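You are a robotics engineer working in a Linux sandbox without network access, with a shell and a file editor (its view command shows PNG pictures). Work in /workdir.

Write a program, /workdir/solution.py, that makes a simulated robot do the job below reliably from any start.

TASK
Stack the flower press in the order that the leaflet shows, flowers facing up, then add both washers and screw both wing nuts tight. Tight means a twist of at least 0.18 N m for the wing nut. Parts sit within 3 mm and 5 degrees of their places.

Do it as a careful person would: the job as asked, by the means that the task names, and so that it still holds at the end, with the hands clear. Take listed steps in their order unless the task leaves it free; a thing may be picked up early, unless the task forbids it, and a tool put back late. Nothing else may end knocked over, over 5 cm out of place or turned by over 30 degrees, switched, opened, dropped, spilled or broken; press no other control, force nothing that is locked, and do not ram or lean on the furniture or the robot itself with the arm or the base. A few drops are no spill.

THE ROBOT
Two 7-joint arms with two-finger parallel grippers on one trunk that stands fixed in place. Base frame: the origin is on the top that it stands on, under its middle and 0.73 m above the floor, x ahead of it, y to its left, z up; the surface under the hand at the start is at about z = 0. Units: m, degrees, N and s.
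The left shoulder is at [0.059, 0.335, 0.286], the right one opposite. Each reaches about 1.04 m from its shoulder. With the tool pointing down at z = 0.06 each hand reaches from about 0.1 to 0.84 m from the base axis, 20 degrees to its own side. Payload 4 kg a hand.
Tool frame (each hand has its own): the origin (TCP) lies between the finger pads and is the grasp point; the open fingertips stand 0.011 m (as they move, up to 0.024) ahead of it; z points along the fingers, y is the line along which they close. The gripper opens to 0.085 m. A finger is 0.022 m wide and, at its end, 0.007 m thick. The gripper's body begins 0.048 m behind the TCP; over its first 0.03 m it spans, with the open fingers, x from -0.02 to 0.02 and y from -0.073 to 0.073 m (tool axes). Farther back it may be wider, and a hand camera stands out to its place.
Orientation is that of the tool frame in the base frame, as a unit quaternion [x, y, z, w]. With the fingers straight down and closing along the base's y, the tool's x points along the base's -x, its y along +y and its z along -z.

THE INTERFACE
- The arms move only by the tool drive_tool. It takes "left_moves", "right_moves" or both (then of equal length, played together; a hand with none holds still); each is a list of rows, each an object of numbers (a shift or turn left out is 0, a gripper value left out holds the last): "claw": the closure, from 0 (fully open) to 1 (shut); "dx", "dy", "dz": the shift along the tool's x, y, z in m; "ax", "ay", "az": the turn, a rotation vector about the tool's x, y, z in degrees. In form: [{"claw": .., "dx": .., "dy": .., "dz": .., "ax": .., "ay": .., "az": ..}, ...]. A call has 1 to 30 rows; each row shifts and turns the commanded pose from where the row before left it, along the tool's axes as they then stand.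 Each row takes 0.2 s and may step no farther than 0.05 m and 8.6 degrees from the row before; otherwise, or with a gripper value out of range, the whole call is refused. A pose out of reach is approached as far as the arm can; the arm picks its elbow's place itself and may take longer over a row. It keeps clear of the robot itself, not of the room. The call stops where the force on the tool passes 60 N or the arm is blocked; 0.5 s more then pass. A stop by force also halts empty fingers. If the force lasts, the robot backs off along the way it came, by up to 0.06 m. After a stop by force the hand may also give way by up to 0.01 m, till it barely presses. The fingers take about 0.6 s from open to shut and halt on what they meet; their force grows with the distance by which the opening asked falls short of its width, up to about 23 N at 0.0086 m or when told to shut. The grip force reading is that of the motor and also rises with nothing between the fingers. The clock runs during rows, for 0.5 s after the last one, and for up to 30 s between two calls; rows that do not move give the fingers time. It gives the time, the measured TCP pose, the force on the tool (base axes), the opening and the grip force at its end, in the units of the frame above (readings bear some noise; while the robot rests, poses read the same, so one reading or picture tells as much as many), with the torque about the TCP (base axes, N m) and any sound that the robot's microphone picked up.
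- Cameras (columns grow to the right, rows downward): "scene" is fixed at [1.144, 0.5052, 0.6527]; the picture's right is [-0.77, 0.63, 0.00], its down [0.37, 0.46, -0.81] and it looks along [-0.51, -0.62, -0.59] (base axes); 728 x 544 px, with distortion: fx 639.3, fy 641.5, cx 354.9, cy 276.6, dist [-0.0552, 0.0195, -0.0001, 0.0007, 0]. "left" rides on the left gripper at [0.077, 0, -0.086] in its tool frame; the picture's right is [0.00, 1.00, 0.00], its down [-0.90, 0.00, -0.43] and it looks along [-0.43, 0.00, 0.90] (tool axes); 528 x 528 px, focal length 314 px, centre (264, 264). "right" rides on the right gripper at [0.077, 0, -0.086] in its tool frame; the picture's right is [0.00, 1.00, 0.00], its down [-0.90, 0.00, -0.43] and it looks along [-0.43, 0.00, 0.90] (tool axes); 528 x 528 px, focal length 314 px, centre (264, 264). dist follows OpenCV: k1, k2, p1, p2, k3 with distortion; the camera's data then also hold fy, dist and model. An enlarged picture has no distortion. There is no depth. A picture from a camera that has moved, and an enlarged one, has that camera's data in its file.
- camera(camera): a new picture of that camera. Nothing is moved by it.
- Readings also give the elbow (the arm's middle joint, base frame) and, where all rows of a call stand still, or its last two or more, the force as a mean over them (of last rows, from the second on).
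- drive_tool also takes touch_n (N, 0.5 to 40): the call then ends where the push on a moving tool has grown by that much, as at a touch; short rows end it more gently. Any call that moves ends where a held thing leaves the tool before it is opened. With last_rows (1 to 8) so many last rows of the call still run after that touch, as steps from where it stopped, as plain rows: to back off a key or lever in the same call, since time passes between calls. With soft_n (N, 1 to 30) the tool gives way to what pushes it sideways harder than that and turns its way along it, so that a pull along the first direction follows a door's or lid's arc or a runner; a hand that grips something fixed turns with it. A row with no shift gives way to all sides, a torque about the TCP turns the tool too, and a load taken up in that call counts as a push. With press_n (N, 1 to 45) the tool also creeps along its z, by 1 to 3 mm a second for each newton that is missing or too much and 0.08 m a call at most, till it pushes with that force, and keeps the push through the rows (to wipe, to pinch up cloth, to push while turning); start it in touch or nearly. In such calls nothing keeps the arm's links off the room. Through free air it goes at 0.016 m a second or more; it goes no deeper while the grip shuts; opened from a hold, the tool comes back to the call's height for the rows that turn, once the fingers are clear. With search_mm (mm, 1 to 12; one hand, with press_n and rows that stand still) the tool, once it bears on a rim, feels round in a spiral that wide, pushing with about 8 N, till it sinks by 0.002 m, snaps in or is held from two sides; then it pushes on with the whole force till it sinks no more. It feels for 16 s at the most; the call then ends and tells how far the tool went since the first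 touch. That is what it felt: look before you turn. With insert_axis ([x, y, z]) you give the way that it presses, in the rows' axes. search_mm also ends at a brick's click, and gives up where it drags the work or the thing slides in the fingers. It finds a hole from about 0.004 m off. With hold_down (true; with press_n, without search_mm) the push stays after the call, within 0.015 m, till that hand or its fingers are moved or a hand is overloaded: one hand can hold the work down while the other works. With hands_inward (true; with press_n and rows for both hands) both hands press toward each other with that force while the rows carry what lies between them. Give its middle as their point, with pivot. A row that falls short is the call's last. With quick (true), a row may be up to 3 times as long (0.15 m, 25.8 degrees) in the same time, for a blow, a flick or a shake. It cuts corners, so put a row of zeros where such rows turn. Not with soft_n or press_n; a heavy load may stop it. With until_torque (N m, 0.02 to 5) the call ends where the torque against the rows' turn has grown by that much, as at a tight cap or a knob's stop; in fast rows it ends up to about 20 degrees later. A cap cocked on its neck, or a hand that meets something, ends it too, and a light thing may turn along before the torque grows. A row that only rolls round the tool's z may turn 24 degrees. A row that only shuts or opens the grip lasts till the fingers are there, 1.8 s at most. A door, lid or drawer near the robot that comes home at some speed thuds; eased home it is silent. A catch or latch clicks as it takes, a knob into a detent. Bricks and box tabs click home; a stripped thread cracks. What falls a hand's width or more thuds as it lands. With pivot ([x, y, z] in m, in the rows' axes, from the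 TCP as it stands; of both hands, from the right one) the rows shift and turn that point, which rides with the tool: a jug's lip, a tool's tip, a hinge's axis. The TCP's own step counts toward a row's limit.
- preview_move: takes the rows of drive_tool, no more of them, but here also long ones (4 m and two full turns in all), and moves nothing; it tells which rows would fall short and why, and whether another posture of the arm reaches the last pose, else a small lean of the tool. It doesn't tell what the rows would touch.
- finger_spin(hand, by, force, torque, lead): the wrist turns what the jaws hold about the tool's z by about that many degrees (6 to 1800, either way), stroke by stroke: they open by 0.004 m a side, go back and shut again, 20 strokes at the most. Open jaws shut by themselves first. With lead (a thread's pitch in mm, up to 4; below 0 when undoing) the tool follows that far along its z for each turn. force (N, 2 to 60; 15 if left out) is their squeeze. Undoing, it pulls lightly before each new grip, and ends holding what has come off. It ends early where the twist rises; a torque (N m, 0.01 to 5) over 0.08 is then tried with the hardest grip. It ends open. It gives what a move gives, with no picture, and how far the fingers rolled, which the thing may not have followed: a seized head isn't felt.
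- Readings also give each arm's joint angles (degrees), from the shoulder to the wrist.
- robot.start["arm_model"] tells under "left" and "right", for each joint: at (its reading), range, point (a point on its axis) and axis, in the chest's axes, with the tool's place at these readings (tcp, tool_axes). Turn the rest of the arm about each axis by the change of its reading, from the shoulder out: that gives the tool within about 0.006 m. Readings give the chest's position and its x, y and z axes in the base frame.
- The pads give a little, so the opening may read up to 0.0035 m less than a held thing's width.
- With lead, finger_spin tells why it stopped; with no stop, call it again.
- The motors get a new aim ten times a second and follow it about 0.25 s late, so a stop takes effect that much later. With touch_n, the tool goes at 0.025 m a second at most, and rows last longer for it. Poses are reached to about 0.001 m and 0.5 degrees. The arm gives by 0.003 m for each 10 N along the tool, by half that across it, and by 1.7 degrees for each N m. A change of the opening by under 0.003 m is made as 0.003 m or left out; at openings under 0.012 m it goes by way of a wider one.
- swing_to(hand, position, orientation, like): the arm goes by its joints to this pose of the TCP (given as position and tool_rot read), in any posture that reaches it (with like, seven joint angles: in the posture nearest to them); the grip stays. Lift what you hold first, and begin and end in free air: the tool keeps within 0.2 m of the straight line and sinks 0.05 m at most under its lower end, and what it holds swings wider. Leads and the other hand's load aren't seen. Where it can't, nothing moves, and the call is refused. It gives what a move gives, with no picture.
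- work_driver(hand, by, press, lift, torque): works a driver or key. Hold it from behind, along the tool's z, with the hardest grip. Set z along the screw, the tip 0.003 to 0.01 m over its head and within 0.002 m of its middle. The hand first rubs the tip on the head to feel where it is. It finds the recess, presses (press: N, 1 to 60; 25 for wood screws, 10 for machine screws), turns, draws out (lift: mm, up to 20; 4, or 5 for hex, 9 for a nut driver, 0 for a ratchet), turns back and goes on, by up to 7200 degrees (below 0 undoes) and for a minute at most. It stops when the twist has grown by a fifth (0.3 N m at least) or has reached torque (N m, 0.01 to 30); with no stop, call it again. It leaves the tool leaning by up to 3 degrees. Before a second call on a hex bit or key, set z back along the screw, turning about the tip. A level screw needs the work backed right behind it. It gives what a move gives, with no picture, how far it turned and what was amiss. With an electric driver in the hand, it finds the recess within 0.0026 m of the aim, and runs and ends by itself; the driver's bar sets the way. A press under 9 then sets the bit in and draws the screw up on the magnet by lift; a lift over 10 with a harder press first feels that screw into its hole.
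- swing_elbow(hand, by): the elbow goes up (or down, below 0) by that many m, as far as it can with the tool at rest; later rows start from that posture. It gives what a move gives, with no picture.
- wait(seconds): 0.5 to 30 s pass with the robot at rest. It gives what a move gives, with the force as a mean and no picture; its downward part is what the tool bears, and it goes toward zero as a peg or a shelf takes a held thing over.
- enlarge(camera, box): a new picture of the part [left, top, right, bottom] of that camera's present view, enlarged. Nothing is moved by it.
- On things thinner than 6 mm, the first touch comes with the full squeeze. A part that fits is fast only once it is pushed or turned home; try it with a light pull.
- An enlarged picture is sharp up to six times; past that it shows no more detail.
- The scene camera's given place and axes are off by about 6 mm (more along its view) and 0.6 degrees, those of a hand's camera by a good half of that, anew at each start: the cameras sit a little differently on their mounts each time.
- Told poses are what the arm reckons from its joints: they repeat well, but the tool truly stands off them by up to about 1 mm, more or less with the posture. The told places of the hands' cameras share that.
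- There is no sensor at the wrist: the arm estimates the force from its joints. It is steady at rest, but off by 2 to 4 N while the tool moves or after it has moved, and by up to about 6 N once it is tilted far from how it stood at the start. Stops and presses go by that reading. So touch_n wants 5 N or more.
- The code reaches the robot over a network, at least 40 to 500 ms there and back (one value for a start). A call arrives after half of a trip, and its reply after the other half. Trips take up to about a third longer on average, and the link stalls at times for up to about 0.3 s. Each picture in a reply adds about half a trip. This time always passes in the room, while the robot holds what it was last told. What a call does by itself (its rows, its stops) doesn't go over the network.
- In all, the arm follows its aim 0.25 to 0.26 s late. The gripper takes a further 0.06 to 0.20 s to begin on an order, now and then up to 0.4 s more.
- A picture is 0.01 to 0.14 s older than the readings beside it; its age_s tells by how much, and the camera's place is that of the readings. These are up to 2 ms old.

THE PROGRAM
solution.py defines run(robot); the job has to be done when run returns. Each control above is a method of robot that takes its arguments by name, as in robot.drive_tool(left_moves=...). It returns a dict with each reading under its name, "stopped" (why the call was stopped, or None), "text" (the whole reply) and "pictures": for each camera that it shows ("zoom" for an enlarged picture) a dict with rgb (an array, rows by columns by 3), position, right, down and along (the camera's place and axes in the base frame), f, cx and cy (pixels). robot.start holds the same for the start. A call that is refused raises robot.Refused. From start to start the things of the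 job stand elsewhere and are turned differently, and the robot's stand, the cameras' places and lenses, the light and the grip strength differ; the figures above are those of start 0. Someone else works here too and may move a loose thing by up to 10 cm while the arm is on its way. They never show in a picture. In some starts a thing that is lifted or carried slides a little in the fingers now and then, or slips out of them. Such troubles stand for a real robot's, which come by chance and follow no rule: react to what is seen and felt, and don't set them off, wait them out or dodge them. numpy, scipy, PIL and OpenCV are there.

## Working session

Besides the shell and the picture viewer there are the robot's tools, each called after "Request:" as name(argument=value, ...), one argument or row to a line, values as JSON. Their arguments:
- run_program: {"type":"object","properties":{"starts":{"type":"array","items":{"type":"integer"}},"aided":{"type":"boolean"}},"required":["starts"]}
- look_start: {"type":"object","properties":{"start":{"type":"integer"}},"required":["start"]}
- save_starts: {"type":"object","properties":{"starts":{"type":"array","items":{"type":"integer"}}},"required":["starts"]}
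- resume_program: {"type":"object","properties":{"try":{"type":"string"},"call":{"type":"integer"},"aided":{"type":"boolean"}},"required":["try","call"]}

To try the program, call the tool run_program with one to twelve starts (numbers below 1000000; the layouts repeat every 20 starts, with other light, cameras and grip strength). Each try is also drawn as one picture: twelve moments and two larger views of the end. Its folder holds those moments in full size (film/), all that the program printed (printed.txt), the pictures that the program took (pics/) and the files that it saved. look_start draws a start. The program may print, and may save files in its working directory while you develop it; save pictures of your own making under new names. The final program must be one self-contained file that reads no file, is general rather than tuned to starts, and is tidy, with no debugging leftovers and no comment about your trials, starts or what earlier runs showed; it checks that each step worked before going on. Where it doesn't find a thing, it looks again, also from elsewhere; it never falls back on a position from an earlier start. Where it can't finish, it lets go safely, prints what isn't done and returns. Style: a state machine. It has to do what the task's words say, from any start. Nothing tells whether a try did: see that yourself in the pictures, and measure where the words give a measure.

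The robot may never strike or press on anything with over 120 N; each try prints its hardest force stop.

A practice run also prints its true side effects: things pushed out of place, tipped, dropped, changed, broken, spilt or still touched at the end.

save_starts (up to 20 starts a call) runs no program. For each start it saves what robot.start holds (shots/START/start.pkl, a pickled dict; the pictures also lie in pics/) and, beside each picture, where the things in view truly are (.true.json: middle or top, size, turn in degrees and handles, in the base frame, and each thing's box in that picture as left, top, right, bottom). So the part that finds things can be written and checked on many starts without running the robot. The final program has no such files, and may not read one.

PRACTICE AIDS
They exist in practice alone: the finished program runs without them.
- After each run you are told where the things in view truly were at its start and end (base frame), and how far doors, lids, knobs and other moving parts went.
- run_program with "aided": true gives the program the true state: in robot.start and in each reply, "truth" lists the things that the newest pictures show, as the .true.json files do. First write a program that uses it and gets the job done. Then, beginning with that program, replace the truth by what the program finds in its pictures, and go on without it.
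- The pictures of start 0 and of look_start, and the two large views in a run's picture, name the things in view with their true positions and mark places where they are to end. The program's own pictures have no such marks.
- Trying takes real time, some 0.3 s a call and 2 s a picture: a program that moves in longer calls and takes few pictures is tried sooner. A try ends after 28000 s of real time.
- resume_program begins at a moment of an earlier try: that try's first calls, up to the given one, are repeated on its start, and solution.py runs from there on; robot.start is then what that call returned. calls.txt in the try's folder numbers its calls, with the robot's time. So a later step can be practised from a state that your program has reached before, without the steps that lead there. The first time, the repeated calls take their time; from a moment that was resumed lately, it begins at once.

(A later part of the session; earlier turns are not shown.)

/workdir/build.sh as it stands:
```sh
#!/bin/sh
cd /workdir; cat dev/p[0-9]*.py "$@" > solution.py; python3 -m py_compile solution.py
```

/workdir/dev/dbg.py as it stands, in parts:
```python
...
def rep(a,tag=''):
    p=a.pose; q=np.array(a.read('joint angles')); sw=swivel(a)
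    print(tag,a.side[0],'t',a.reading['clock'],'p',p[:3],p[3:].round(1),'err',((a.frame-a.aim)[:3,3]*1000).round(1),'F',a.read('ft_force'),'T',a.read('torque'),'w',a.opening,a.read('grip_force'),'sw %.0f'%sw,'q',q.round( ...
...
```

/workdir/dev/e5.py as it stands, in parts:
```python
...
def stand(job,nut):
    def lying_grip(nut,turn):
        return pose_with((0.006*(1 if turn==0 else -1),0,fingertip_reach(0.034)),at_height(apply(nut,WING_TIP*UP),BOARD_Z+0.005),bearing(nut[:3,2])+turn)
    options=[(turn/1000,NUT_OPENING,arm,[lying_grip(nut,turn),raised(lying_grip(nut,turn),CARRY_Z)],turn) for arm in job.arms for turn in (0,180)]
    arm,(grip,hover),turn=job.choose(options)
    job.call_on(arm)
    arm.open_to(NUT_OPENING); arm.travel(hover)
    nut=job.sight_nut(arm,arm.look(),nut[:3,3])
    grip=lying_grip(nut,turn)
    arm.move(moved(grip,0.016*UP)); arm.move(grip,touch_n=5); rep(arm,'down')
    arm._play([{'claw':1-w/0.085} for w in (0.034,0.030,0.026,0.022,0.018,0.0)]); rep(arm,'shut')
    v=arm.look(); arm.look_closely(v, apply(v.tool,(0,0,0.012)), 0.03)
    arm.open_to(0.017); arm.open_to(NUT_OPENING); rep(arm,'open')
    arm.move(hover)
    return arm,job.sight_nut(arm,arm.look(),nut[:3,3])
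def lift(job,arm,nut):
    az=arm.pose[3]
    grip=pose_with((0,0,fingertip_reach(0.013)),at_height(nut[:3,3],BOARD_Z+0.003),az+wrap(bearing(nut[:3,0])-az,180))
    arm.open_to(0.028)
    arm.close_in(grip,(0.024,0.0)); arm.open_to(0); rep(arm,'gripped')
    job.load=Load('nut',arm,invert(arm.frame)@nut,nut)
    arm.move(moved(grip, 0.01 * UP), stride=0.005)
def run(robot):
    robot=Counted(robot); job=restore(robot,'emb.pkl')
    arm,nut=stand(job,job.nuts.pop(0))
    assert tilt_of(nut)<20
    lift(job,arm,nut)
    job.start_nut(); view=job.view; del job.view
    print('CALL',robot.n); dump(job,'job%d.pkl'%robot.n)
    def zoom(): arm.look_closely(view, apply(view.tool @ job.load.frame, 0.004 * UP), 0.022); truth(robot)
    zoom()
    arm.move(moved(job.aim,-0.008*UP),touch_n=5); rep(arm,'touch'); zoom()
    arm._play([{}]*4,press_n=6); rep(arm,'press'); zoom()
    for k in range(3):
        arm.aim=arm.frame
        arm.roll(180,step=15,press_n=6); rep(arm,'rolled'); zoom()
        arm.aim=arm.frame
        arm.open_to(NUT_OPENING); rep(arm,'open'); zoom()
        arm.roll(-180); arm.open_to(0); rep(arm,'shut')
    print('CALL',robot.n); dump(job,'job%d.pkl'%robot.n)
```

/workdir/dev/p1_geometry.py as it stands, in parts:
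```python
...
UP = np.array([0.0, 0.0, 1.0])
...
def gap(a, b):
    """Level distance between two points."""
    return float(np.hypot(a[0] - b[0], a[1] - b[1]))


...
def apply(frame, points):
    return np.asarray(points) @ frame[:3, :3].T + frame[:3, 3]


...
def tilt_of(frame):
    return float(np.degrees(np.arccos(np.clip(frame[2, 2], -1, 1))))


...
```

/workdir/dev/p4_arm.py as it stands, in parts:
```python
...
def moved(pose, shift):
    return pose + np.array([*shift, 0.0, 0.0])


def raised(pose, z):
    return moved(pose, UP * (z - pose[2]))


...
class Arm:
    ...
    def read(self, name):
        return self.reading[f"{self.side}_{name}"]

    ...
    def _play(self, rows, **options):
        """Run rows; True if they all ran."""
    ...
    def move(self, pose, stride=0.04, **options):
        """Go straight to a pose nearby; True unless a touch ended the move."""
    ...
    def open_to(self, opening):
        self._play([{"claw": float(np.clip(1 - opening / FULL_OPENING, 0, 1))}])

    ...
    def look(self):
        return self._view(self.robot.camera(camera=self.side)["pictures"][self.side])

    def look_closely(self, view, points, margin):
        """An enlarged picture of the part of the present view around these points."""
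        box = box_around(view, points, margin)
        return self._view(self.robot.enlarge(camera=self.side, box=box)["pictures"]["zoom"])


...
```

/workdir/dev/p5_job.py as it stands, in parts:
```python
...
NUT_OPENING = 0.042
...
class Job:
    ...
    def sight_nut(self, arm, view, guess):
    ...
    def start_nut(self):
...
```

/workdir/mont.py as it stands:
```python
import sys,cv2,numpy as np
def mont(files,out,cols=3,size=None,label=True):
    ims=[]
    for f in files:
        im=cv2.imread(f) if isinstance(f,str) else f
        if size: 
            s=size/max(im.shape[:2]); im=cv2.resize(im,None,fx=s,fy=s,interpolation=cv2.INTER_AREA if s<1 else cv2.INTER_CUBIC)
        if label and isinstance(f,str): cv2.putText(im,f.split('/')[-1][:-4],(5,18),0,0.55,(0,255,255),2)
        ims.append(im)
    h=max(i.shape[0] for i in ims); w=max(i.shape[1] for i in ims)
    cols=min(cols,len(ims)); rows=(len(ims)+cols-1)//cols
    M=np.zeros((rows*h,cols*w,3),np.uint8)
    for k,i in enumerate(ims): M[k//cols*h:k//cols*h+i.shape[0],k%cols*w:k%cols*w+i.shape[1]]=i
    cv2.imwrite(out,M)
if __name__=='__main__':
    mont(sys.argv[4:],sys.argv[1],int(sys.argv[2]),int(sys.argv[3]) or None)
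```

Request:
resume_program(
  try="009_start1",
  call=345,
  aided=true,
)

```text
start 1: the program crashed; ended at 707 s after 166 calls; force stops 0; side effects: none; picture: runs/014_start1/film.png
truly, at the start (base frame, m): press base middle [0.548, 0.053, 0.041], turned 135.0 degrees; cardboard spacer middle [0.829, -0.048, 0.017], turned 133.0 degrees; fern blotter middle [0.387, 0.274, 0.016], turned 136.0 degrees; cardboard spacer middle [0.327, 0.214, 0.017], turned 134.0 degrees; poppy blotter middle [0.769, -0.108, 0.016], turned 133.0 degrees; cardboard spacer middle [0.709, -0.168, 0.017], turned 136.0 degrees; marigold blotter middle [0.267, 0.154, 0.016], turned 134.0 degrees; cardboard spacer middle [0.447, 0.334, 0.017], turned 133.0 degrees; lavender blotter middle [0.649, -0.228, 0.016], turned 136.0 degrees; cardboard spacer middle [0.638, 0.143, 0.017], turned 134.0 degrees; press lid middle [0.46, -0.015, 0.021], turned 134.0 degrees; washer middle [0.686, 0.0, 0.016], turned 135.0 degrees; washer middle [0.495, 0.191, 0.016], turned 135.0 degrees; wing nut middle [0.579, -0.119, 0.015], turned 120.0 degrees; wing nut middle [0.432, 0.098, 0.015], turned 96.0 degrees; flower press leaflet middle [0.314, -0.117, 0.133], turned 133.0 degrees
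truly, at the end (base frame, m): press base middle [0.548, 0.053, 0.041], turned 135.0 degrees; cardboard spacer middle [0.548, 0.053, 0.049], turned 135.0 degrees; fern blotter middle [0.548, 0.053, 0.027], turned 135.0 degrees; cardboard spacer middle [0.549, 0.053, 0.024], turned 135.0 degrees; poppy blotter middle [0.548, 0.053, 0.033], turned 135.0 degrees; cardboard spacer middle [0.547, 0.053, 0.03], turned 136.0 degrees; marigold blotter middle [0.548, 0.053, 0.04], turned 135.0 degrees; cardboard spacer middle [0.547, 0.053, 0.043], turned 135.0 degrees; lavender blotter middle [0.548, 0.053, 0.046], turned 135.0 degrees; cardboard spacer middle [0.548, 0.053, 0.037], turned 135.0 degrees; press lid middle [0.548, 0.054, 0.057], turned 135.0 degrees; washer middle [0.501, 0.1, 0.064], turned 142.0 degrees; washer middle [0.595, 0.006, 0.064], turned 135.0 degrees; wing nut middle [0.576, -0.116, 0.086], turned 108.0 degrees; wing nut middle [0.432, 0.096, 0.015], turned 96.0 degrees; blue project board middle [0.548, 0.053, 0.008], turned 135.0 degrees
43 0.924
   RESULT [([0.555, -0.124, 0.015], -162.0, 90)]
RECIPE A [([0.555, -0.124, 0.015], -162.0, 90)]
      z 2.1
      shut z 7.3 w 13.1 F [-5.0, -2.1, 11.3] [([0.554, -0.121, 0.024], -143.0, 96)]
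      drag z 3.2 w 12.9 F [-4.4, -0.9, 8.0] [([0.556, -0.127, 0.023], 165.0, 76)]
   nut [ 0.561 -0.142  0.017] -45.399 0.806 -0.007 0.989
   RESULT [([0.561, -0.141, 0.017], 135.0, 0)]
   nut [ 0.581 -0.118  0.015] 134.499 89.268 -0.241 0.811
RECIPE B [([0.581, -0.117, 0.015], 135.0, 90)]
      z 1.7
      18 z 4.2 w 18.4 F [0.3, -2.9, 0.1] [([0.574, -0.125, 0.019], 82.0, 36)]
      up z 11.8 w 17.9 F [0.1, -3.0, -0.4] [([0.571, -0.131, 0.017], 77.0, 0)]
      shut z 11.3 w 2.8 F [0.2, -2.5, 0.2] [([0.566, -0.129, 0.019], 45.0, 13)]
   nut [ 0.564 -0.13   0.017] -134.926 0.339 -0.004 0.894
   RESULT [([0.564, -0.13, 0.017], 45.0, 0)]
   nut [ 0.581 -0.144  0.014] 50.552 120.443 0.017 0.969
RECIPE A [([0.581, -0.144, 0.014], 51.0, 120)]
      z 0.9
      shut z -0.3 w 33.6 F [0.2, -2.9, 0.9] [([0.581, -0.145, 0.014], 50.0, 119)]
      drag z -0.5 w 33.6 F [0.9, -5.1, 3.4] [([0.575, -0.14, 0.014], 50.0, 120)]
   nut [ 0.573 -0.139  0.014] 49.336 120.616 0.037 0.891
   RESULT [([0.574, -0.139, 0.014], 50.0, 120)]
RECIPE B [([0.574, -0.139, 0.014], 50.0, 120)]
      z 0.8
      18 z -0.1 w 33.6 F [0.8, -3.0, 0.8] [([0.574, -0.139, 0.014], 50.0, 119)]
      up z 5.8 w 33.6 F [-1.0, -1.3, -2.0] [([0.573, -0.139, 0.02], 50.0, 119)]
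      shut z 5.9 w 33.6 F [-1.0, -1.3, -2.0] [([0.573, -0.139, 0.02], 50.0, 119)]
   nut [ 0.568 -0.132  0.017] -56.708 0.28 -0.001 0.389
   RESULT [([0.573, -0.136, 0.015], 50.0, 90)]
   nut [ 0.574 -0.139  0.014] 42.956 90.31 0.35 0.86
RECIPE A [([0.574, -0.139, 0.015], 44.0, 90)]
      z 1.1
      shut z 6.5 w 14.0 F [-4.9, -7.1, 11.7] [([0.573, -0.142, 0.024], 27.0, 93)]
      drag z 2.4 w 12.9 F [-0.4, -7.9, 6.3] [([0.569, -0.136, 0.023], 82.0, 72)]
   nut [ 0.562 -0.123  0.018] 107.65 0.777 -0.009 0.978
   RESULT [([0.561, -0.123, 0.017], 108.0, 0)]
Traceback (most recent call last):
  File "solution.py", line 1489, in run
    nut=job.sight_nut(arm,arm.look(),nut[:3,3]+d*0.01)
  File "solution.py", line 1280, in sight_nut
    raise Setback("the nut is not where it was")
<run_path>.Setback: the nut is not where it was
```

```bash
cd /workdir; d=$(ls -d runs/* | tail -1); cat $d/printed.txt | cut -c1-200 | head -70
```

```text
   nut [ 0.579 -0.121  0.014] 118.891 88.118 0.406 0.854
RECIPE B [([0.58, -0.121, 0.015], 120.0, 90)]
      z 1.4
      18 z 0.2 w 17.9 F [0.9, -2.8, -1.0] [([0.564, -0.13, 0.017], -176.0, 0)]
      up z 3.2 w 17.9 F [-0.7, -3.4, -1.8] [([0.564, -0.13, 0.017], -176.0, 0)]
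      shut z 3.3 w 2.8 F [-0.8, -2.7, -1.9] [([0.561, -0.131, 0.017], -151.0, 0)]
   nut [ 0.561 -0.131  0.017] -151.677 0.323 -0.003 0.95
   RESULT [([0.561, -0.131, 0.017], -152.0, 0)]
   nut [ 0.552 -0.113  0.014] -157.174 119.684 -0.021 0.918
RECIPE A [([0.553, -0.112, 0.014], -157.0, 120)]
      z 1.2
      shut z 0.1 w 33.6 F [0.6, -3.0, 1.4] [([0.553, -0.112, 0.014], -157.0, 119)]
      drag z 0.1 w 33.6 F [-1.1, 1.5, 3.6] [([0.556, -0.119, 0.014], -157.0, 119)]
   nut [ 0.556 -0.121  0.014] -157.38 119.291 0.004 0.964
   RESULT [([0.556, -0.12, 0.014], -157.0, 120)]
RECIPE B [([0.556, -0.12, 0.014], -157.0, 120)]
      z 0.8
      18 z -0.3 w 33.6 F [1.1, -2.8, -0.5] [([0.556, -0.12, 0.014], -157.0, 119)]
      up z 5.9 w 33.6 F [-0.8, -3.4, -2.0] [([0.556, -0.12, 0.02], -157.0, 119)]
      shut z 5.8 w 33.6 F [-0.8, -3.4, -1.9] [([0.556, -0.12, 0.02], -157.0, 119)]
   nut [ 0.555 -0.124  0.014] -161.454 89.632 -0.343 0.924
   RESULT [([0.555, -0.124, 0.015], -162.0, 90)]
RECIPE A [([0.555, -0.124, 0.015], -162.0, 90)]
      z 2.1
      shut z 7.3 w 13.1 F [-5.0, -2.1, 11.3] [([0.554, -0.121, 0.024], -143.0, 96)]
      drag z 3.2 w 12.9 F [-4.4, -0.9, 8.0] [([0.556, -0.127, 0.023], 165.0, 76)]
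   nut [ 0.561 -0.142  0.017] -45.399 0.806 -0.007 0.989
   RESULT [([0.561, -0.141, 0.017], 135.0, 0)]
   nut [ 0.581 -0.118  0.015] 134.499 89.268 -0.241 0.811
RECIPE B [([0.581, -0.117, 0.015], 135.0, 90)]
      z 1.7
      18 z 4.2 w 18.4 F [0.3, -2.9, 0.1] [([0.574, -0.125, 0.019], 82.0, 36)]
      up z 11.8 w 17.9 F [0.1, -3.0, -0.4] [([0.571, -0.131, 0.017], 77.0, 0)]
      shut z 11.3 w 2.8 F [0.2, -2.5, 0.2] [([0.566, -0.129, 0.019], 45.0, 13)]
   nut [ 0.564 -0.13   0.017] -134.926 0.339 -0.004 0.894
   RESULT [([0.564, -0.13, 0.017], 45.0, 0)]
   nut [ 0.581 -0.144  0.014] 50.552 120.443 0.017 0.969
RECIPE A [([0.581, -0.144, 0.014], 51.0, 120)]
      z 0.9
      shut z -0.3 w 33.6 F [0.2, -2.9, 0.9] [([0.581, -0.145, 0.014], 50.0, 119)]
      drag z -0.5 w 33.6 F [0.9, -5.1, 3.4] [([0.575, -0.14, 0.014], 50.0, 120)]
   nut [ 0.573 -0.139  0.014] 49.336 120.616 0.037 0.891
   RESULT [([0.574, -0.139, 0.014], 50.0, 120)]
RECIPE B [([0.574, -0.139, 0.014], 50.0, 120)]
      z 0.8
      18 z -0.1 w 33.6 F [0.8, -3.0, 0.8] [([0.574, -0.139, 0.014], 50.0, 119)]
      up z 5.8 w 33.6 F [-1.0, -1.3, -2.0] [([0.573, -0.139, 0.02], 50.0, 119)]
      shut z 5.9 w 33.6 F [-1.0, -1.3, -2.0] [([0.573, -0.139, 0.02], 50.0, 119)]
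   nut [ 0.568 -0.132  0.017] -56.708 0.28 -0.001 0.389
   RESULT [([0.573, -0.136, 0.015], 50.0, 90)]
   nut [ 0.574 -0.139  0.014] 42.956 90.31 0.35 0.86
RECIPE A [([0.574, -0.139, 0.015], 44.0, 90)]
      z 1.1
      shut z 6.5 w 14.0 F [-4.9, -7.1, 11.7] [([0.573, -0.142, 0.024], 27.0, 93)]
      drag z 2.4 w 12.9 F [-0.4, -7.9, 6.3] [([0.569, -0.136, 0.023], 82.0, 72)]
   nut [ 0.562 -0.123  0.018] 107.65 0.777 -0.009 0.978
   RESULT [([0.561, -0.123, 0.017], 108.0, 0)]
Traceback (most recent call last):
  File "solution.py", line 1489, in run
    nut=job.sight_nut(arm,arm.look(),nut[:3,3]+d*0.01)
  File "solution.py", line 1280, in sight_nut
    raise Setback("the nut is not where it was")
<run_path>.Setback: the nut is not where it was
```

```bash
cd /workdir && python - <<'E'
s=open('dev/e5.py').read()
s=s.replace("BOARD_Z+0.005)","BOARD_Z+0.0012)")
s=s.replace("""arm._play([{'claw':1-w/0.085} for w in (0.034,0.030,0.026,0.022,0.018,0.0)]); rep(arm,'shut')
    v=arm.look(); arm.look_closely(v, apply(v.tool,(0,0,0.012)), 0.03)
""","""arm.open_to(0.018); arm.move(moved(grip,0.005*UP)); arm.open_to(0); rep(arm,'shut')
""")
s=s.replace("    assert tilt_of(nut)<20\n","    while tilt_of(nut)>20: arm,nut=stand(job,nut)\n")
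open('dev/e5.py','w').write(s)
E
./build.sh dev/dbg.py dev/_emb.py dev/e5.py;  python mont.py v/b.png 4 480 runs/014_start1/fit00[1-8].jpg
```

```text
(no output)
```

Request:
resume_program(
  try="009_start1",
  call=345,
  aided=true,
)

```text
start 1: the program crashed; ended at 582 s after 64 calls; force stops 0; side effects: none; picture: runs/015_start1/film.png
truly, at the start (base frame, m): press base middle [0.548, 0.053, 0.041], turned 135.0 degrees; cardboard spacer middle [0.829, -0.048, 0.017], turned 133.0 degrees; fern blotter middle [0.387, 0.274, 0.016], turned 136.0 degrees; cardboard spacer middle [0.327, 0.214, 0.017], turned 134.0 degrees; poppy blotter middle [0.769, -0.108, 0.016], turned 133.0 degrees; cardboard spacer middle [0.709, -0.168, 0.017], turned 136.0 degrees; marigold blotter middle [0.267, 0.154, 0.016], turned 134.0 degrees; cardboard spacer middle [0.447, 0.334, 0.017], turned 133.0 degrees; lavender blotter middle [0.649, -0.228, 0.016], turned 136.0 degrees; cardboard spacer middle [0.638, 0.143, 0.017], turned 134.0 degrees; press lid middle [0.46, -0.015, 0.021], turned 134.0 degrees; washer middle [0.686, 0.0, 0.016], turned 135.0 degrees; washer middle [0.495, 0.191, 0.016], turned 135.0 degrees; wing nut middle [0.579, -0.119, 0.015], turned 120.0 degrees; wing nut middle [0.432, 0.098, 0.015], turned 96.0 degrees; flower press leaflet middle [0.314, -0.117, 0.133], turned 133.0 degrees
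truly, at the end (base frame, m): press base middle [0.548, 0.053, 0.041], turned 135.0 degrees; cardboard spacer middle [0.548, 0.053, 0.049], turned 135.0 degrees; fern blotter middle [0.548, 0.053, 0.027], turned 135.0 degrees; cardboard spacer middle [0.549, 0.053, 0.024], turned 135.0 degrees; poppy blotter middle [0.548, 0.053, 0.033], turned 135.0 degrees; cardboard spacer middle [0.547, 0.053, 0.03], turned 135.0 degrees; marigold blotter middle [0.548, 0.053, 0.04], turned 135.0 degrees; cardboard spacer middle [0.547, 0.053, 0.043], turned 135.0 degrees; lavender blotter middle [0.548, 0.053, 0.046], turned 135.0 degrees; cardboard spacer middle [0.548, 0.053, 0.037], turned 135.0 degrees; press lid middle [0.548, 0.054, 0.057], turned 135.0 degrees; washer middle [0.501, 0.1, 0.064], turned 142.0 degrees; washer middle [0.595, 0.006, 0.064], turned 135.0 degrees; wing nut middle [0.551, -0.063, 0.017], turned 106.0 degrees; wing nut middle [0.432, 0.096, 0.015], turned 96.0 degrees; blue project board middle [0.548, 0.053, 0.008], turned 135.0 degrees
] err [ 0.1 -0.2  0.1] F [0.7, -4.0, -1.0] T [0.5, 0.23, -0.04] w 0.0336 23.0 sw 39 q [ -5.  57. -47.  88.  48.  56.  -9.] 
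open r t 528.3 p [ 0.5538 -0.1436  0.037 ] [47.6 -0. ] err [ 0.1 -0.2  0.1] F [0.8, -4.0, -0.8] T [0.49, 0.25, -0.04] w 0.0428 0.0 sw 39 q [ -5.  57. -47.  88.  48.  56.  -9.] 
   nut [ 0.551 -0.147  0.014] -43.256 119.956 0.002 1.0
   nut [ 0.551 -0.147  0.014] -43.296 120.219 -0.005 1.0
down r t 540.9 p [ 0.5528 -0.1448  0.0307] [46.7  0. ] err [-0.3  0.1 -1.2] F [-0.5, -1.5, -2.1] T [0.34, 0.03, 0.09] w 0.0428 0.0 sw 38 q [ -4.  58. -46.  88.  47.  55.  -9.] 
shut r t 544.9 p [ 0.5524 -0.1447  0.0367] [46.7  0. ] err [-0.7  0.2 -0.2] F [-0.3, -1.0, -1.7] T [0.11, 0.15, -0.02] w 0.0336 22.5 sw 38 q [ -5.  57. -46.  88.  47.  56.  -9.] 
open r t 547.3 p [ 0.5524 -0.1447  0.0365] [46.7  0. ] err [-0.7  0.2 -0.4] F [-0.2, -1.0, -1.6] T [0.12, 0.17, -0.02] w 0.0423 0.0 sw 38 q [ -5.  57. -46.  88.  47.  56.  -9.] 
   nut [ 0.554 -0.147  0.014] -43.86 90.562 -0.314 0.943
   nut [ 0.553 -0.147  0.014] -43.225 90.979 -0.304 0.962
down r t 559.2 p [ 0.5553 -0.1445  0.0313] [46.2  0.2] err [-0.1  0.4 -0.6] F [0.5, -1.6, -0.3] T [0.17, -0.09, 0.01] w 0.0423 0.0 sw 38 q [ -4.  58. -46.  87.  47.  56. -10.] 
shut r t 563.2 p [ 0.5556 -0.145   0.0371] [46.5 -0.2] err [ 0.2 -0.1  0.2] F [0.6, -2.9, -1.3] T [0.3, 0.13, -0.02] w 0.0028 18.1 sw 38 q [ -4.  57. -46.  87.  47.  56.  -9.] 
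open r t 565.8 p [ 0.5556 -0.145   0.037 ] [46.5 -0.2] err [ 0.2 -0.1  0.1] F [0.8, -3.0, -1.4] T [0.26, 0.11, -0.05] w 0.0421 0.1 sw 38 q [ -4.  57. -46.  87.  47.  56.  -9.] 
   nut [ 0.568 -0.132  0.017] 46.425 0.146 0.002 0.953
gripped r t 576.4 p [ 0.569  -0.1321  0.0352] [46.2  0. ] err [ 0.7 -0.   0.4] F [-0.3, -0.9, 0.5] T [0.08, 0.0, -0.04] w 0.0136 23.2 sw 38 q [ -2.  59. -45.  83.  46.  58.  -8.] 
Traceback (most recent call last):
  File "solution.py", line 1498, in run
    job.start_nut(); view=job.view; del job.view
    ~~~~~~~~~~~~~^^
  File "solution.py", line 1395, in start_nut
    arm.travel(raised(viewpoint, max(viewpoint[2], CARRY_Z)))
    ~~~~~~~~~~^^^^^^^^^^^^^^^^^^^^^^^^^^^^^^^^^^^^^^^^^^^^^^^
  File "solution.py", line 867, in travel
    raise Setback(f"the {self.side} arm fell short")
<run_path>.Setback: the right arm fell short
```

```bash
cd /workdir; d=$(ls -d runs/* | tail -1); cat $d/printed.txt | cut -c1-230 | head -60; python mont.py v/a.png 5 380 $d/fit*.jpg $(ls $d/pics/*zoom.png | tail -n 10)
```

```text
   nut [ 0.579 -0.121  0.014] 119.901 89.859 0.319 0.961
down r t 501.9 p [ 0.5763 -0.1223  0.032 ] [30.1 -0.2] err [0.1 0.4 0.1] F [0.0, -2.1, -1.5] T [0.2, 0.22, -0.15] w 0.0421 0.0 sw 36 q [  0.  59. -43.  81.  44.  58. -22.] 
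shut r t 506.3 p [ 0.5761 -0.1229  0.0363] [30.1  0.1] err [-0.1 -0.2 -0.6] F [-0.5, -2.6, -1.1] T [0.24, -0.1, -0.02] w 0.0 18.1 sw 36 q [ -0.  58. -43.  81.  43.  58. -22.] 
open r t 509.0 p [ 0.5762 -0.1228  0.0363] [30.1  0.1] err [ 0.  -0.1 -0.6] F [-0.5, -2.7, -1.0] T [0.25, -0.09, -0.02] w 0.0421 0.1 sw 36 q [ -0.  58. -43.  81.  43.  58. -22.] 
   nut [ 0.552 -0.146  0.015] -42.774 119.183 0.002 0.99
   nut [ 0.551 -0.146  0.015] -42.65 119.799 0.01 0.99
down r t 522.5 p [ 0.5541 -0.1436  0.0315] [47.6 -0.1] err [ 0.4 -0.2 -0.4] F [0.7, -3.6, -0.7] T [0.48, 0.18, -0.07] w 0.0421 0.0 sw 39 q [ -4.  58. -46.  88.  48.  56.  -9.] 
shut r t 526.0 p [ 0.5538 -0.1436  0.037 ] [47.6 -0. ] err [ 0.1 -0.2  0.1] F [0.7, -4.0, -1.0] T [0.5, 0.23, -0.04] w 0.0336 23.0 sw 39 q [ -5.  57. -47.  88.  48.  56.  -9.] 
open r t 528.3 p [ 0.5538 -0.1436  0.037 ] [47.6 -0. ] err [ 0.1 -0.2  0.1] F [0.8, -4.0, -0.8] T [0.49, 0.25, -0.04] w 0.0428 0.0 sw 39 q [ -5.  57. -47.  88.  48.  56.  -9.] 
   nut [ 0.551 -0.147  0.014] -43.256 119.956 0.002 1.0
   nut [ 0.551 -0.147  0.014] -43.296 120.219 -0.005 1.0
down r t 540.9 p [ 0.5528 -0.1448  0.0307] [46.7  0. ] err [-0.3  0.1 -1.2] F [-0.5, -1.5, -2.1] T [0.34, 0.03, 0.09] w 0.0428 0.0 sw 38 q [ -4.  58. -46.  88.  47.  55.  -9.] 
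shut r t 544.9 p [ 0.5524 -0.1447  0.0367] [46.7  0. ] err [-0.7  0.2 -0.2] F [-0.3, -1.0, -1.7] T [0.11, 0.15, -0.02] w 0.0336 22.5 sw 38 q [ -5.  57. -46.  88.  47.  56.  -9.] 
open r t 547.3 p [ 0.5524 -0.1447  0.0365] [46.7  0. ] err [-0.7  0.2 -0.4] F [-0.2, -1.0, -1.6] T [0.12, 0.17, -0.02] w 0.0423 0.0 sw 38 q [ -5.  57. -46.  88.  47.  56.  -9.] 
   nut [ 0.554 -0.147  0.014] -43.86 90.562 -0.314 0.943
   nut [ 0.553 -0.147  0.014] -43.225 90.979 -0.304 0.962
down r t 559.2 p [ 0.5553 -0.1445  0.0313] [46.2  0.2] err [-0.1  0.4 -0.6] F [0.5, -1.6, -0.3] T [0.17, -0.09, 0.01] w 0.0423 0.0 sw 38 q [ -4.  58. -46.  87.  47.  56. -10.] 
shut r t 563.2 p [ 0.5556 -0.145   0.0371] [46.5 -0.2] err [ 0.2 -0.1  0.2] F [0.6, -2.9, -1.3] T [0.3, 0.13, -0.02] w 0.0028 18.1 sw 38 q [ -4.  57. -46.  87.  47.  56.  -9.] 
open r t 565.8 p [ 0.5556 -0.145   0.037 ] [46.5 -0.2] err [ 0.2 -0.1  0.1] F [0.8, -3.0, -1.4] T [0.26, 0.11, -0.05] w 0.0421 0.1 sw 38 q [ -4.  57. -46.  87.  47.  56.  -9.] 
   nut [ 0.568 -0.132  0.017] 46.425 0.146 0.002 0.953
gripped r t 576.4 p [ 0.569  -0.1321  0.0352] [46.2  0. ] err [ 0.7 -0.   0.4] F [-0.3, -0.9, 0.5] T [0.08, 0.0, -0.04] w 0.0136 23.2 sw 38 q [ -2.  59. -45.  83.  46.  58.  -8.] 
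Traceback (most recent call last):
  File "solution.py", line 1498, in run
    job.start_nut(); view=job.view; del job.view
    ~~~~~~~~~~~~~^^
  File "solution.py", line 1395, in start_nut
    arm.travel(raised(viewpoint, max(viewpoint[2], CARRY_Z)))
    ~~~~~~~~~~^^^^^^^^^^^^^^^^^^^^^^^^^^^^^^^^^^^^^^^^^^^^^^^
  File "solution.py", line 867, in travel
    raise Setback(f"the {self.side} arm fell short")
<run_path>.Setback: the right arm fell short
```

View /workdir/v/a.png

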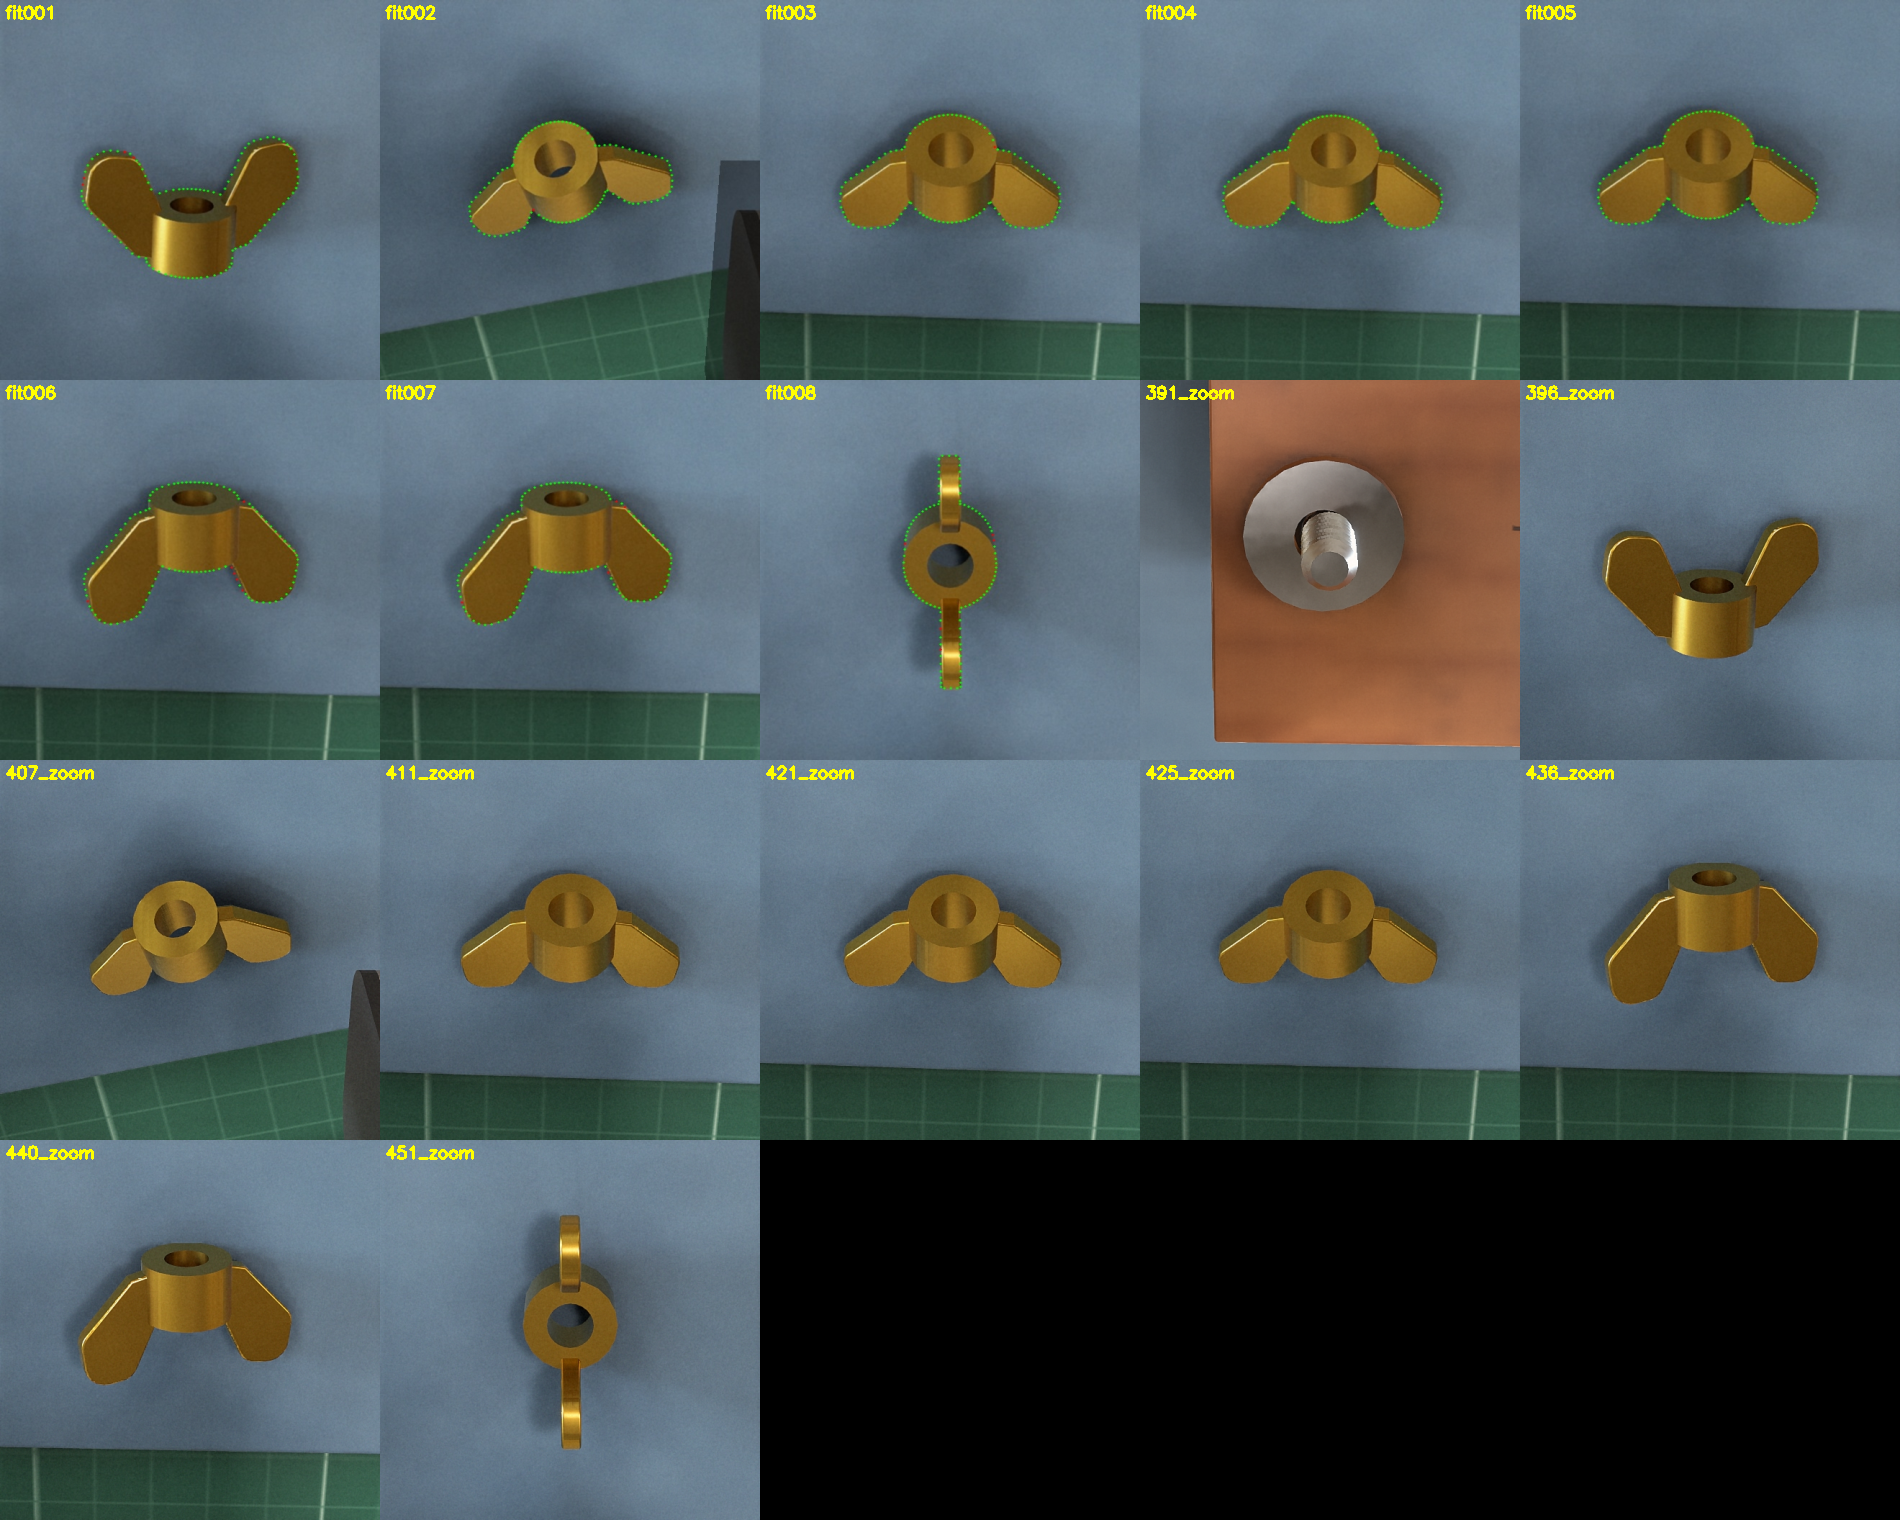

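```bash
cd /workdir && python - <<'E'
s=open('dev/e5.py').read()
s=s.replace("0.006*(1 if","0.008*(1 if")
s=s.replace("arm.open_to(0.018); arm.move","arm._play([{'claw':1-w/0.085} for w in (0.034,0.030,0.026,0.022,0.018)]); rep(arm,'18'); arm.move")
s=s.replace("""    while tilt_of(nut)>20: arm,nut=stand(job,nut)
    lift(job,arm,nut)
    job.start_nut(); view""","""    for k in range(3):
        while tilt_of(nut)>20: arm,nut=stand(job,nut)
        lift(job,arm,nut)
        try: job.start_nut(); break
        except Setback as e:
            rep(arm,'LOST'); print(arm.reading['stopped'], arm.reading.get('sound'), arm.reading['text'][-400:])
            arm.open_to(NUT_OPENING); arm.move(raised(arm.pose,0.16)); v=arm.look(); 
            T=[t for t in robot.last['truth'] if 'nut' in t['name']]; print(T)
            nut=job.sight_nut(arm,v,min(T,key=lambda t:gap(t['centre'],arm.pose))['centre'])
    view""")
open('dev/e5.py','w').write(s)
E
./build.sh dev/dbg.py dev/_emb.py dev/e5.py
```

```text
(no output)
```

Request:
resume_program(
  try="009_start1",
  call=345,
  aided=true,
)

```text
start 1: the program ran to its end; ended at 576 s after 51 calls; force stops 0; side effects: press washer is still touched; press nut is still touched; picture: runs/016_start1/film.png
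truly, at the start (base frame, m): press base middle [0.548, 0.053, 0.041], turned 135.0 degrees; cardboard spacer middle [0.829, -0.048, 0.017], turned 133.0 degrees; fern blotter middle [0.387, 0.274, 0.016], turned 136.0 degrees; cardboard spacer middle [0.327, 0.214, 0.017], turned 134.0 degrees; poppy blotter middle [0.769, -0.108, 0.016], turned 133.0 degrees; cardboard spacer middle [0.709, -0.168, 0.017], turned 136.0 degrees; marigold blotter middle [0.267, 0.154, 0.016], turned 134.0 degrees; cardboard spacer middle [0.447, 0.334, 0.017], turned 133.0 degrees; lavender blotter middle [0.649, -0.228, 0.016], turned 136.0 degrees; cardboard spacer middle [0.638, 0.143, 0.017], turned 134.0 degrees; press lid middle [0.46, -0.015, 0.021], turned 134.0 degrees; washer middle [0.686, 0.0, 0.016], turned 135.0 degrees; washer middle [0.495, 0.191, 0.016], turned 135.0 degrees; wing nut middle [0.579, -0.119, 0.015], turned 120.0 degrees; wing nut middle [0.432, 0.098, 0.015], turned 96.0 degrees; flower press leaflet middle [0.314, -0.117, 0.133], turned 133.0 degrees
truly, at the end (base frame, m): press base middle [0.548, 0.054, 0.041], turned 135.0 degrees; cardboard spacer middle [0.548, 0.054, 0.049], turned 135.0 degrees; fern blotter middle [0.548, 0.054, 0.027], turned 135.0 degrees; cardboard spacer middle [0.548, 0.053, 0.024], turned 136.0 degrees; poppy blotter middle [0.547, 0.053, 0.033], turned 135.0 degrees; cardboard spacer middle [0.547, 0.054, 0.03], turned 136.0 degrees; marigold blotter middle [0.548, 0.053, 0.04], turned 135.0 degrees; cardboard spacer middle [0.547, 0.053, 0.043], turned 135.0 degrees; lavender blotter middle [0.548, 0.054, 0.046], turned 135.0 degrees; cardboard spacer middle [0.548, 0.054, 0.037], turned 135.0 degrees;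 press lid middle [0.548, 0.055, 0.057], turned 135.0 degrees; washer middle [0.501, 0.101, 0.064], turned 123.0 degrees; washer middle [0.595, 0.007, 0.064], turned 134.0 degrees; wing nut middle [0.501, 0.1, 0.079], turned 151.0 degrees; wing nut middle [0.432, 0.096, 0.015], turned 96.0 degrees; blue project board middle [0.548, 0.053, 0.008], turned 135.0 degrees
 T [0.31, -0.15, -0.11] w 0.0416 0.1 sw 18 q [  35.   54.  -21.   63.   18.   66. -105.] 
     {'name': 'press base', 'centre': [0.548, 0.053, 0.041], 'yaw': 135.0, 'tilt': 0, 'foot_top_z': [0.008, 0.074]}
     {'name': 'wing nut', 'centre': [0.501, 0.1, 0.08], 'yaw': 132.0, 'tilt': 0, 'foot_top_z': [0.071, 0.089]}
shut r t 549.1 p [0.5015 0.0988 0.0944] [129.9  -0.1] err [ 0.7 -0.9 -2.3] F [0.5, -0.6, -2.1] T [-0.04, 0.24, -0.13] w 0.0136 22.7 sw 59 q [ 21.  68. -65.  62.  58.  80.  55.] 
rolled r t 554.6 p [0.5014 0.0996 0.0927] [-49.9  -0. ] err [-0.1  0.8 -1.7] F [-0.9, -2.7, 5.2] T [0.06, -0.04, -0.15] w 0.0124 22.9 sw 22 q [  33.   55.  -25.   63.   22.   66. -107.] 
     {'name': 'press base', 'centre': [0.548, 0.053, 0.041], 'yaw': 135.0, 'tilt': 0, 'foot_top_z': [0.008, 0.074]}
     {'name': 'wing nut', 'centre': [0.501, 0.1, 0.08], 'yaw': -28.0, 'tilt': 0, 'foot_top_z': [0.07, 0.089]}
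open r t 556.9 p [0.5016 0.0997 0.0927] [-49.9   0. ] err [0.2 0.1 0. ] F [0.5, -1.6, -0.3] T [0.07, -0.05, -0.19] w 0.0421 0.0 sw 22 q [  33.   55.  -25.   63.   22.   66. -107.] 
     {'name': 'press base', 'centre': [0.548, 0.053, 0.041], 'yaw': 135.0, 'tilt': 0, 'foot_top_z': [0.008, 0.074]}
     {'name': 'wing nut', 'centre': [0.501, 0.1, 0.08], 'yaw': -28.0, 'tilt': 0, 'foot_top_z': [0.07, 0.089]}
shut r t 563.3 p [0.5012 0.0997 0.0888] [129.8   0. ] err [-0.2  0.1 -3.9] F [0.7, -0.6, 1.0] T [0.1, -0.01, -0.06] w 0.0124 22.6 sw 57 q [ 21.  67. -63.  62.  57.  79.  55.] 
rolled r t 568.8 p [0.5011 0.1    0.0885] [-49.8  -0.2] err [-0.1  0.3 -0.3] F [-3.3, -0.9, 7.7] T [0.27, -0.38, -0.13] w 0.0124 22.7 sw 20 q [  34.   55.  -22.   63.   20.   65. -106.] 
     {'name': 'press base', 'centre': [0.548, 0.053, 0.041], 'yaw': 135.0, 'tilt': 0, 'foot_top_z': [0.008, 0.074]}
     {'name': 'wing nut', 'centre': [0.501, 0.1, 0.079], 'yaw': 153.0, 'tilt': 0, 'foot_top_z': [0.07, 0.088]}
open r t 570.9 p [0.501  0.0999 0.0883] [-49.8  -0.2] err [-0.1 -0.1 -0.2] F [-1.7, -1.7, 0.9] T [0.03, -0.28, -0.11] w 0.0416 0.1 sw 20 q [  34.   55.  -22.   63.   20.   65. -106.] 
     {'name': 'press base', 'centre': [0.548, 0.053, 0.041], 'yaw': 135.0, 'tilt': 0, 'foot_top_z': [0.008, 0.074]}
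     {'name': 'wing nut', 'centre': [0.501, 0.1, 0.079], 'yaw': 153.0, 'tilt': 0, 'foot_top_z': [0.07, 0.088]}
shut r t 576.3 p [0.5019 0.0996 0.0885] [129.7   0.2] err [ 0.8 -0.4  0. ] F [-0.7, -0.8, 4.9] T [0.15, -0.1, 0.08] w 0.0124 23.0 sw 52 q [ 22.  65. -58.  63.  53.  76.  57.] 
CALL 51
```

```bash
cd /workdir; d=$(ls -d runs/* | tail -1); cat $d/printed.txt | cut -c1-200 | head -40; python mont.py v/a.png 5 380 $(ls $d/fit*.jpg | tail -1) $(ls $d/pics/*zoom.png | tail -n 9)
```

```text
   nut [ 0.578 -0.122  0.011] 133.53 136.135 -0.218 0.83
down r t 501.3 p [ 0.5728 -0.1249  0.0326] [30.3  0.2] err [ 0.1 -0.1  0.7] F [0.0, -1.9, -0.5] T [0.09, 0.13, 0.0] w 0.0421 0.1 sw 36 q [ -1.  58. -43.  82.  44.  57. -22.] 
18 r t 504.0 p [ 0.5752 -0.1266  0.0361] [30.   0.5] err [0. 0. 0.] F [-1.3, -2.3, 0.2] T [0.41, -0.2, -0.06] w 0.0129 0.1 sw 36 q [ -0.  58. -43.  82.  44.  57. -23.] stopped in row 5 (right hand): t
shut r t 506.9 p [ 0.5727 -0.1242  0.036 ] [30.  -0.1] err [-0.   0.6 -0.9] F [1.2, -2.5, 1.1] T [0.32, -0.09, -0.03] w 0.0129 23.2 sw 36 q [ -0.  58. -43.  82.  43.  58. -23.] 
open r t 510.1 p [ 0.5724 -0.1244  0.0354] [30.  -0.2] err [-0.3  0.4 -1.5] F [0.0, -2.1, -0.1] T [0.24, 0.04, -0.1] w 0.0421 0.0 sw 36 q [ -0.  58. -43.  82.  43.  57. -23.] 
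   nut [ 0.564 -0.128  0.017] -170.317 0.501 -0.004 0.957
gripped r t 519.4 p [ 0.5641 -0.1285  0.0349] [ 9.6 -0.2] err [-0.5  0.2 -1.1] F [-1.2, -3.1, 0.8] T [0.32, -0.17, -0.11] w 0.0136 22.1 sw 31 q [  1.  56. -38.  84.  39.  54. -40.] 
   in hand [-0.077 -0.129  1.393] [-0.922  0.136 -0.253] 1.0 [-0.055  0.074  0.   ]
   nut in tool [ 0.586 -0.17  25.208] [-0.01   0.008 -1.   ]
CALL 28
     {'name': 'press base', 'centre': [0.548, 0.053, 0.041], 'yaw': 135.0, 'tilt': 0, 'foot_top_z': [0.008, 0.074]}
     {'name': 'wing nut', 'centre': [0.501, 0.099, 0.084], 'yaw': -50.0, 'tilt': 1, 'foot_top_z': [0.075, 0.094]}
touch r t 532.8 p [0.5011 0.0986 0.0975] [129.8   0.2] err [0. 0. 0.] F [0.3, -0.3, 0.4] T [-0.1, 0.05, -0.09] w 0.0136 23.0 sw 55 q [ 21.  66. -62.  62.  55.  79.  56.] stopped in row 1 (right hand):
     {'name': 'press base', 'centre': [0.548, 0.053, 0.041], 'yaw': 135.0, 'tilt': 0, 'foot_top_z': [0.008, 0.074]}
     {'name': 'wing nut', 'centre': [0.501, 0.099, 0.081], 'yaw': -50.0, 'tilt': 0, 'foot_top_z': [0.071, 0.09]}
press r t 534.9 p [0.5011 0.0987 0.0974] [129.8   0.1] err [ 0.   0.1 -0.1] F [-0.9, -1.9, 6.2] T [-0.14, 0.11, -0.08] w 0.0136 23.0 sw 56 q [ 21.  66. -62.  62.  55.  79.  56.] 
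     {'name': 'press base', 'centre': [0.548, 0.053, 0.041], 'yaw': 135.0, 'tilt': 0, 'foot_top_z': [0.008, 0.074]}
     {'name': 'wing nut', 'centre': [0.501, 0.099, 0.08], 'yaw': -50.0, 'tilt': 0, 'foot_top_z': [0.071, 0.09]}
rolled r t 540.9 p [0.5008 0.0997 0.0967] [-50.1   0.1] err [-0.3  1.  -0.7] F [-2.6, -2.8, 1.7] T [0.3, -0.07, -0.1] w 0.0136 22.8 sw 18 q [  35.   54.  -21.   63.   18.   66. -105.] 
     {'name': 'press base', 'centre': [0.548, 0.053, 0.041], 'yaw': 135.0, 'tilt': 0, 'foot_top_z': [0.008, 0.074]}
     {'name': 'wing nut', 'centre': [0.501, 0.1, 0.08], 'yaw': 132.0, 'tilt': 0, 'foot_top_z': [0.071, 0.089]}
open r t 543.0 p [0.5008 0.0997 0.0966] [-50.1   0.3] err [ 0.   0.  -0.1] F [-0.5, -1.7, -3.1] T [0.31, -0.15, -0.11] w 0.0416 0.1 sw 18 q [  35.   54.  -21.   63.   18.   66. -105.] 
     {'name': 'press base', 'centre': [0.548, 0.053, 0.041], 'yaw': 135.0, 'tilt': 0, 'foot_top_z': [0.008, 0.074]}
     {'name': 'wing nut', 'centre': [0.501, 0.1, 0.08], 'yaw': 132.0, 'tilt': 0, 'foot_top_z': [0.071, 0.089]}
shut r t 549.1 p [0.5015 0.0988 0.0944] [129.9  -0.1] err [ 0.7 -0.9 -2.3] F [0.5, -0.6, -2.1] T [-0.04, 0.24, -0.13] w 0.0136 22.7 sw 59 q [ 21.  68. -65.  62.  58.  80.  55.] 
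rolled r t 554.6 p [0.5014 0.0996 0.0927] [-49.9  -0. ] err [-0.1  0.8 -1.7] F [-0.9, -2.7, 5.2] T [0.06, -0.04, -0.15] w 0.0124 22.9 sw 22 q [  33.   55.  -25.   63.   22.   66. -107.] 
     {'name': 'press base', 'centre': [0.548, 0.053, 0.041], 'yaw': 135.0, 'tilt': 0, 'foot_top_z': [0.008, 0.074]}
     {'name': 'wing nut', 'centre': [0.501, 0.1, 0.08], 'yaw': -28.0, 'tilt': 0, 'foot_top_z': [0.07, 0.089]}
open r t 556.9 p [0.5016 0.0997 0.0927] [-49.9   0. ] err [0.2 0.1 0. ] F [0.5, -1.6, -0.3] T [0.07, -0.05, -0.19] w 0.0421 0.0 sw 22 q [  33.   55.  -25.   63.   22.   66. -107.] 
     {'name': 'press base', 'centre': [0.548, 0.053, 0.041], 'yaw': 135.0, 'tilt': 0, 'foot_top_z': [0.008, 0.074]}
     {'name': 'wing nut', 'centre': [0.501, 0.1, 0.08], 'yaw': -28.0, 'tilt': 0, 'foot_top_z': [0.07, 0.089]}
shut r t 563.3 p [0.5012 0.0997 0.0888] [129.8   0. ] err [-0.2  0.1 -3.9] F [0.7, -0.6, 1.0] T [0.1, -0.01, -0.06] w 0.0124 22.6 sw 57 q [ 21.  67. -63.  62.  57.  79.  55.] 
rolled r t 568.8 p [0.5011 0.1    0.0885] [-49.8  -0.2] err [-0.1  0.3 -0.3] F [-3.3, -0.9, 7.7] T [0.27, -0.38, -0.13] w 0.0124 22.7 sw 20 q [  34.   55.  -22.   63.   20.   65. -106.] 
     {'name': 'press base', 'centre': [0.548, 0.053, 0.041], 'yaw': 135.0, 'tilt': 0, 'foot_top_z': [0.008, 0.074]}
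     {'name': 'wing nut', 'centre': [0.501, 0.1, 0.079], 'yaw': 153.0, 'tilt': 0, 'foot_top_z': [0.07, 0.088]}
open r t 570.9 p [0.501  0.0999 0.0883] [-49.8  -0.2] err [-0.1 -0.1 -0.2] F [-1.7, -1.7, 0.9] T [0.03, -0.28, -0.11] w 0.0416 0.1 sw 20 q [  34.   55.  -22.   63.   20.   65. -106.] 
     {'name': 'press base', 'centre': [0.548, 0.053, 0.041], 'yaw': 135.0, 'tilt': 0, 'foot_top_z': [0.008, 0.074]}
     {'name': 'wing nut', 'centre': [0.501, 0.1, 0.079], 'yaw': 153.0, 'tilt': 0, 'foot_top_z': [0.07, 0.088]}
shut r t 576.3 p [0.5019 0.0996 0.0885] [129.7   0.2] err [ 0.8 -0.4  0. ] F [-0.7, -0.8, 4.9] T [0.15, -0.1, 0.08] w 0.0124 23.0 sw 52 q [ 22.  65. -58.  63.  53.  76.  57.] 
CALL 51
```

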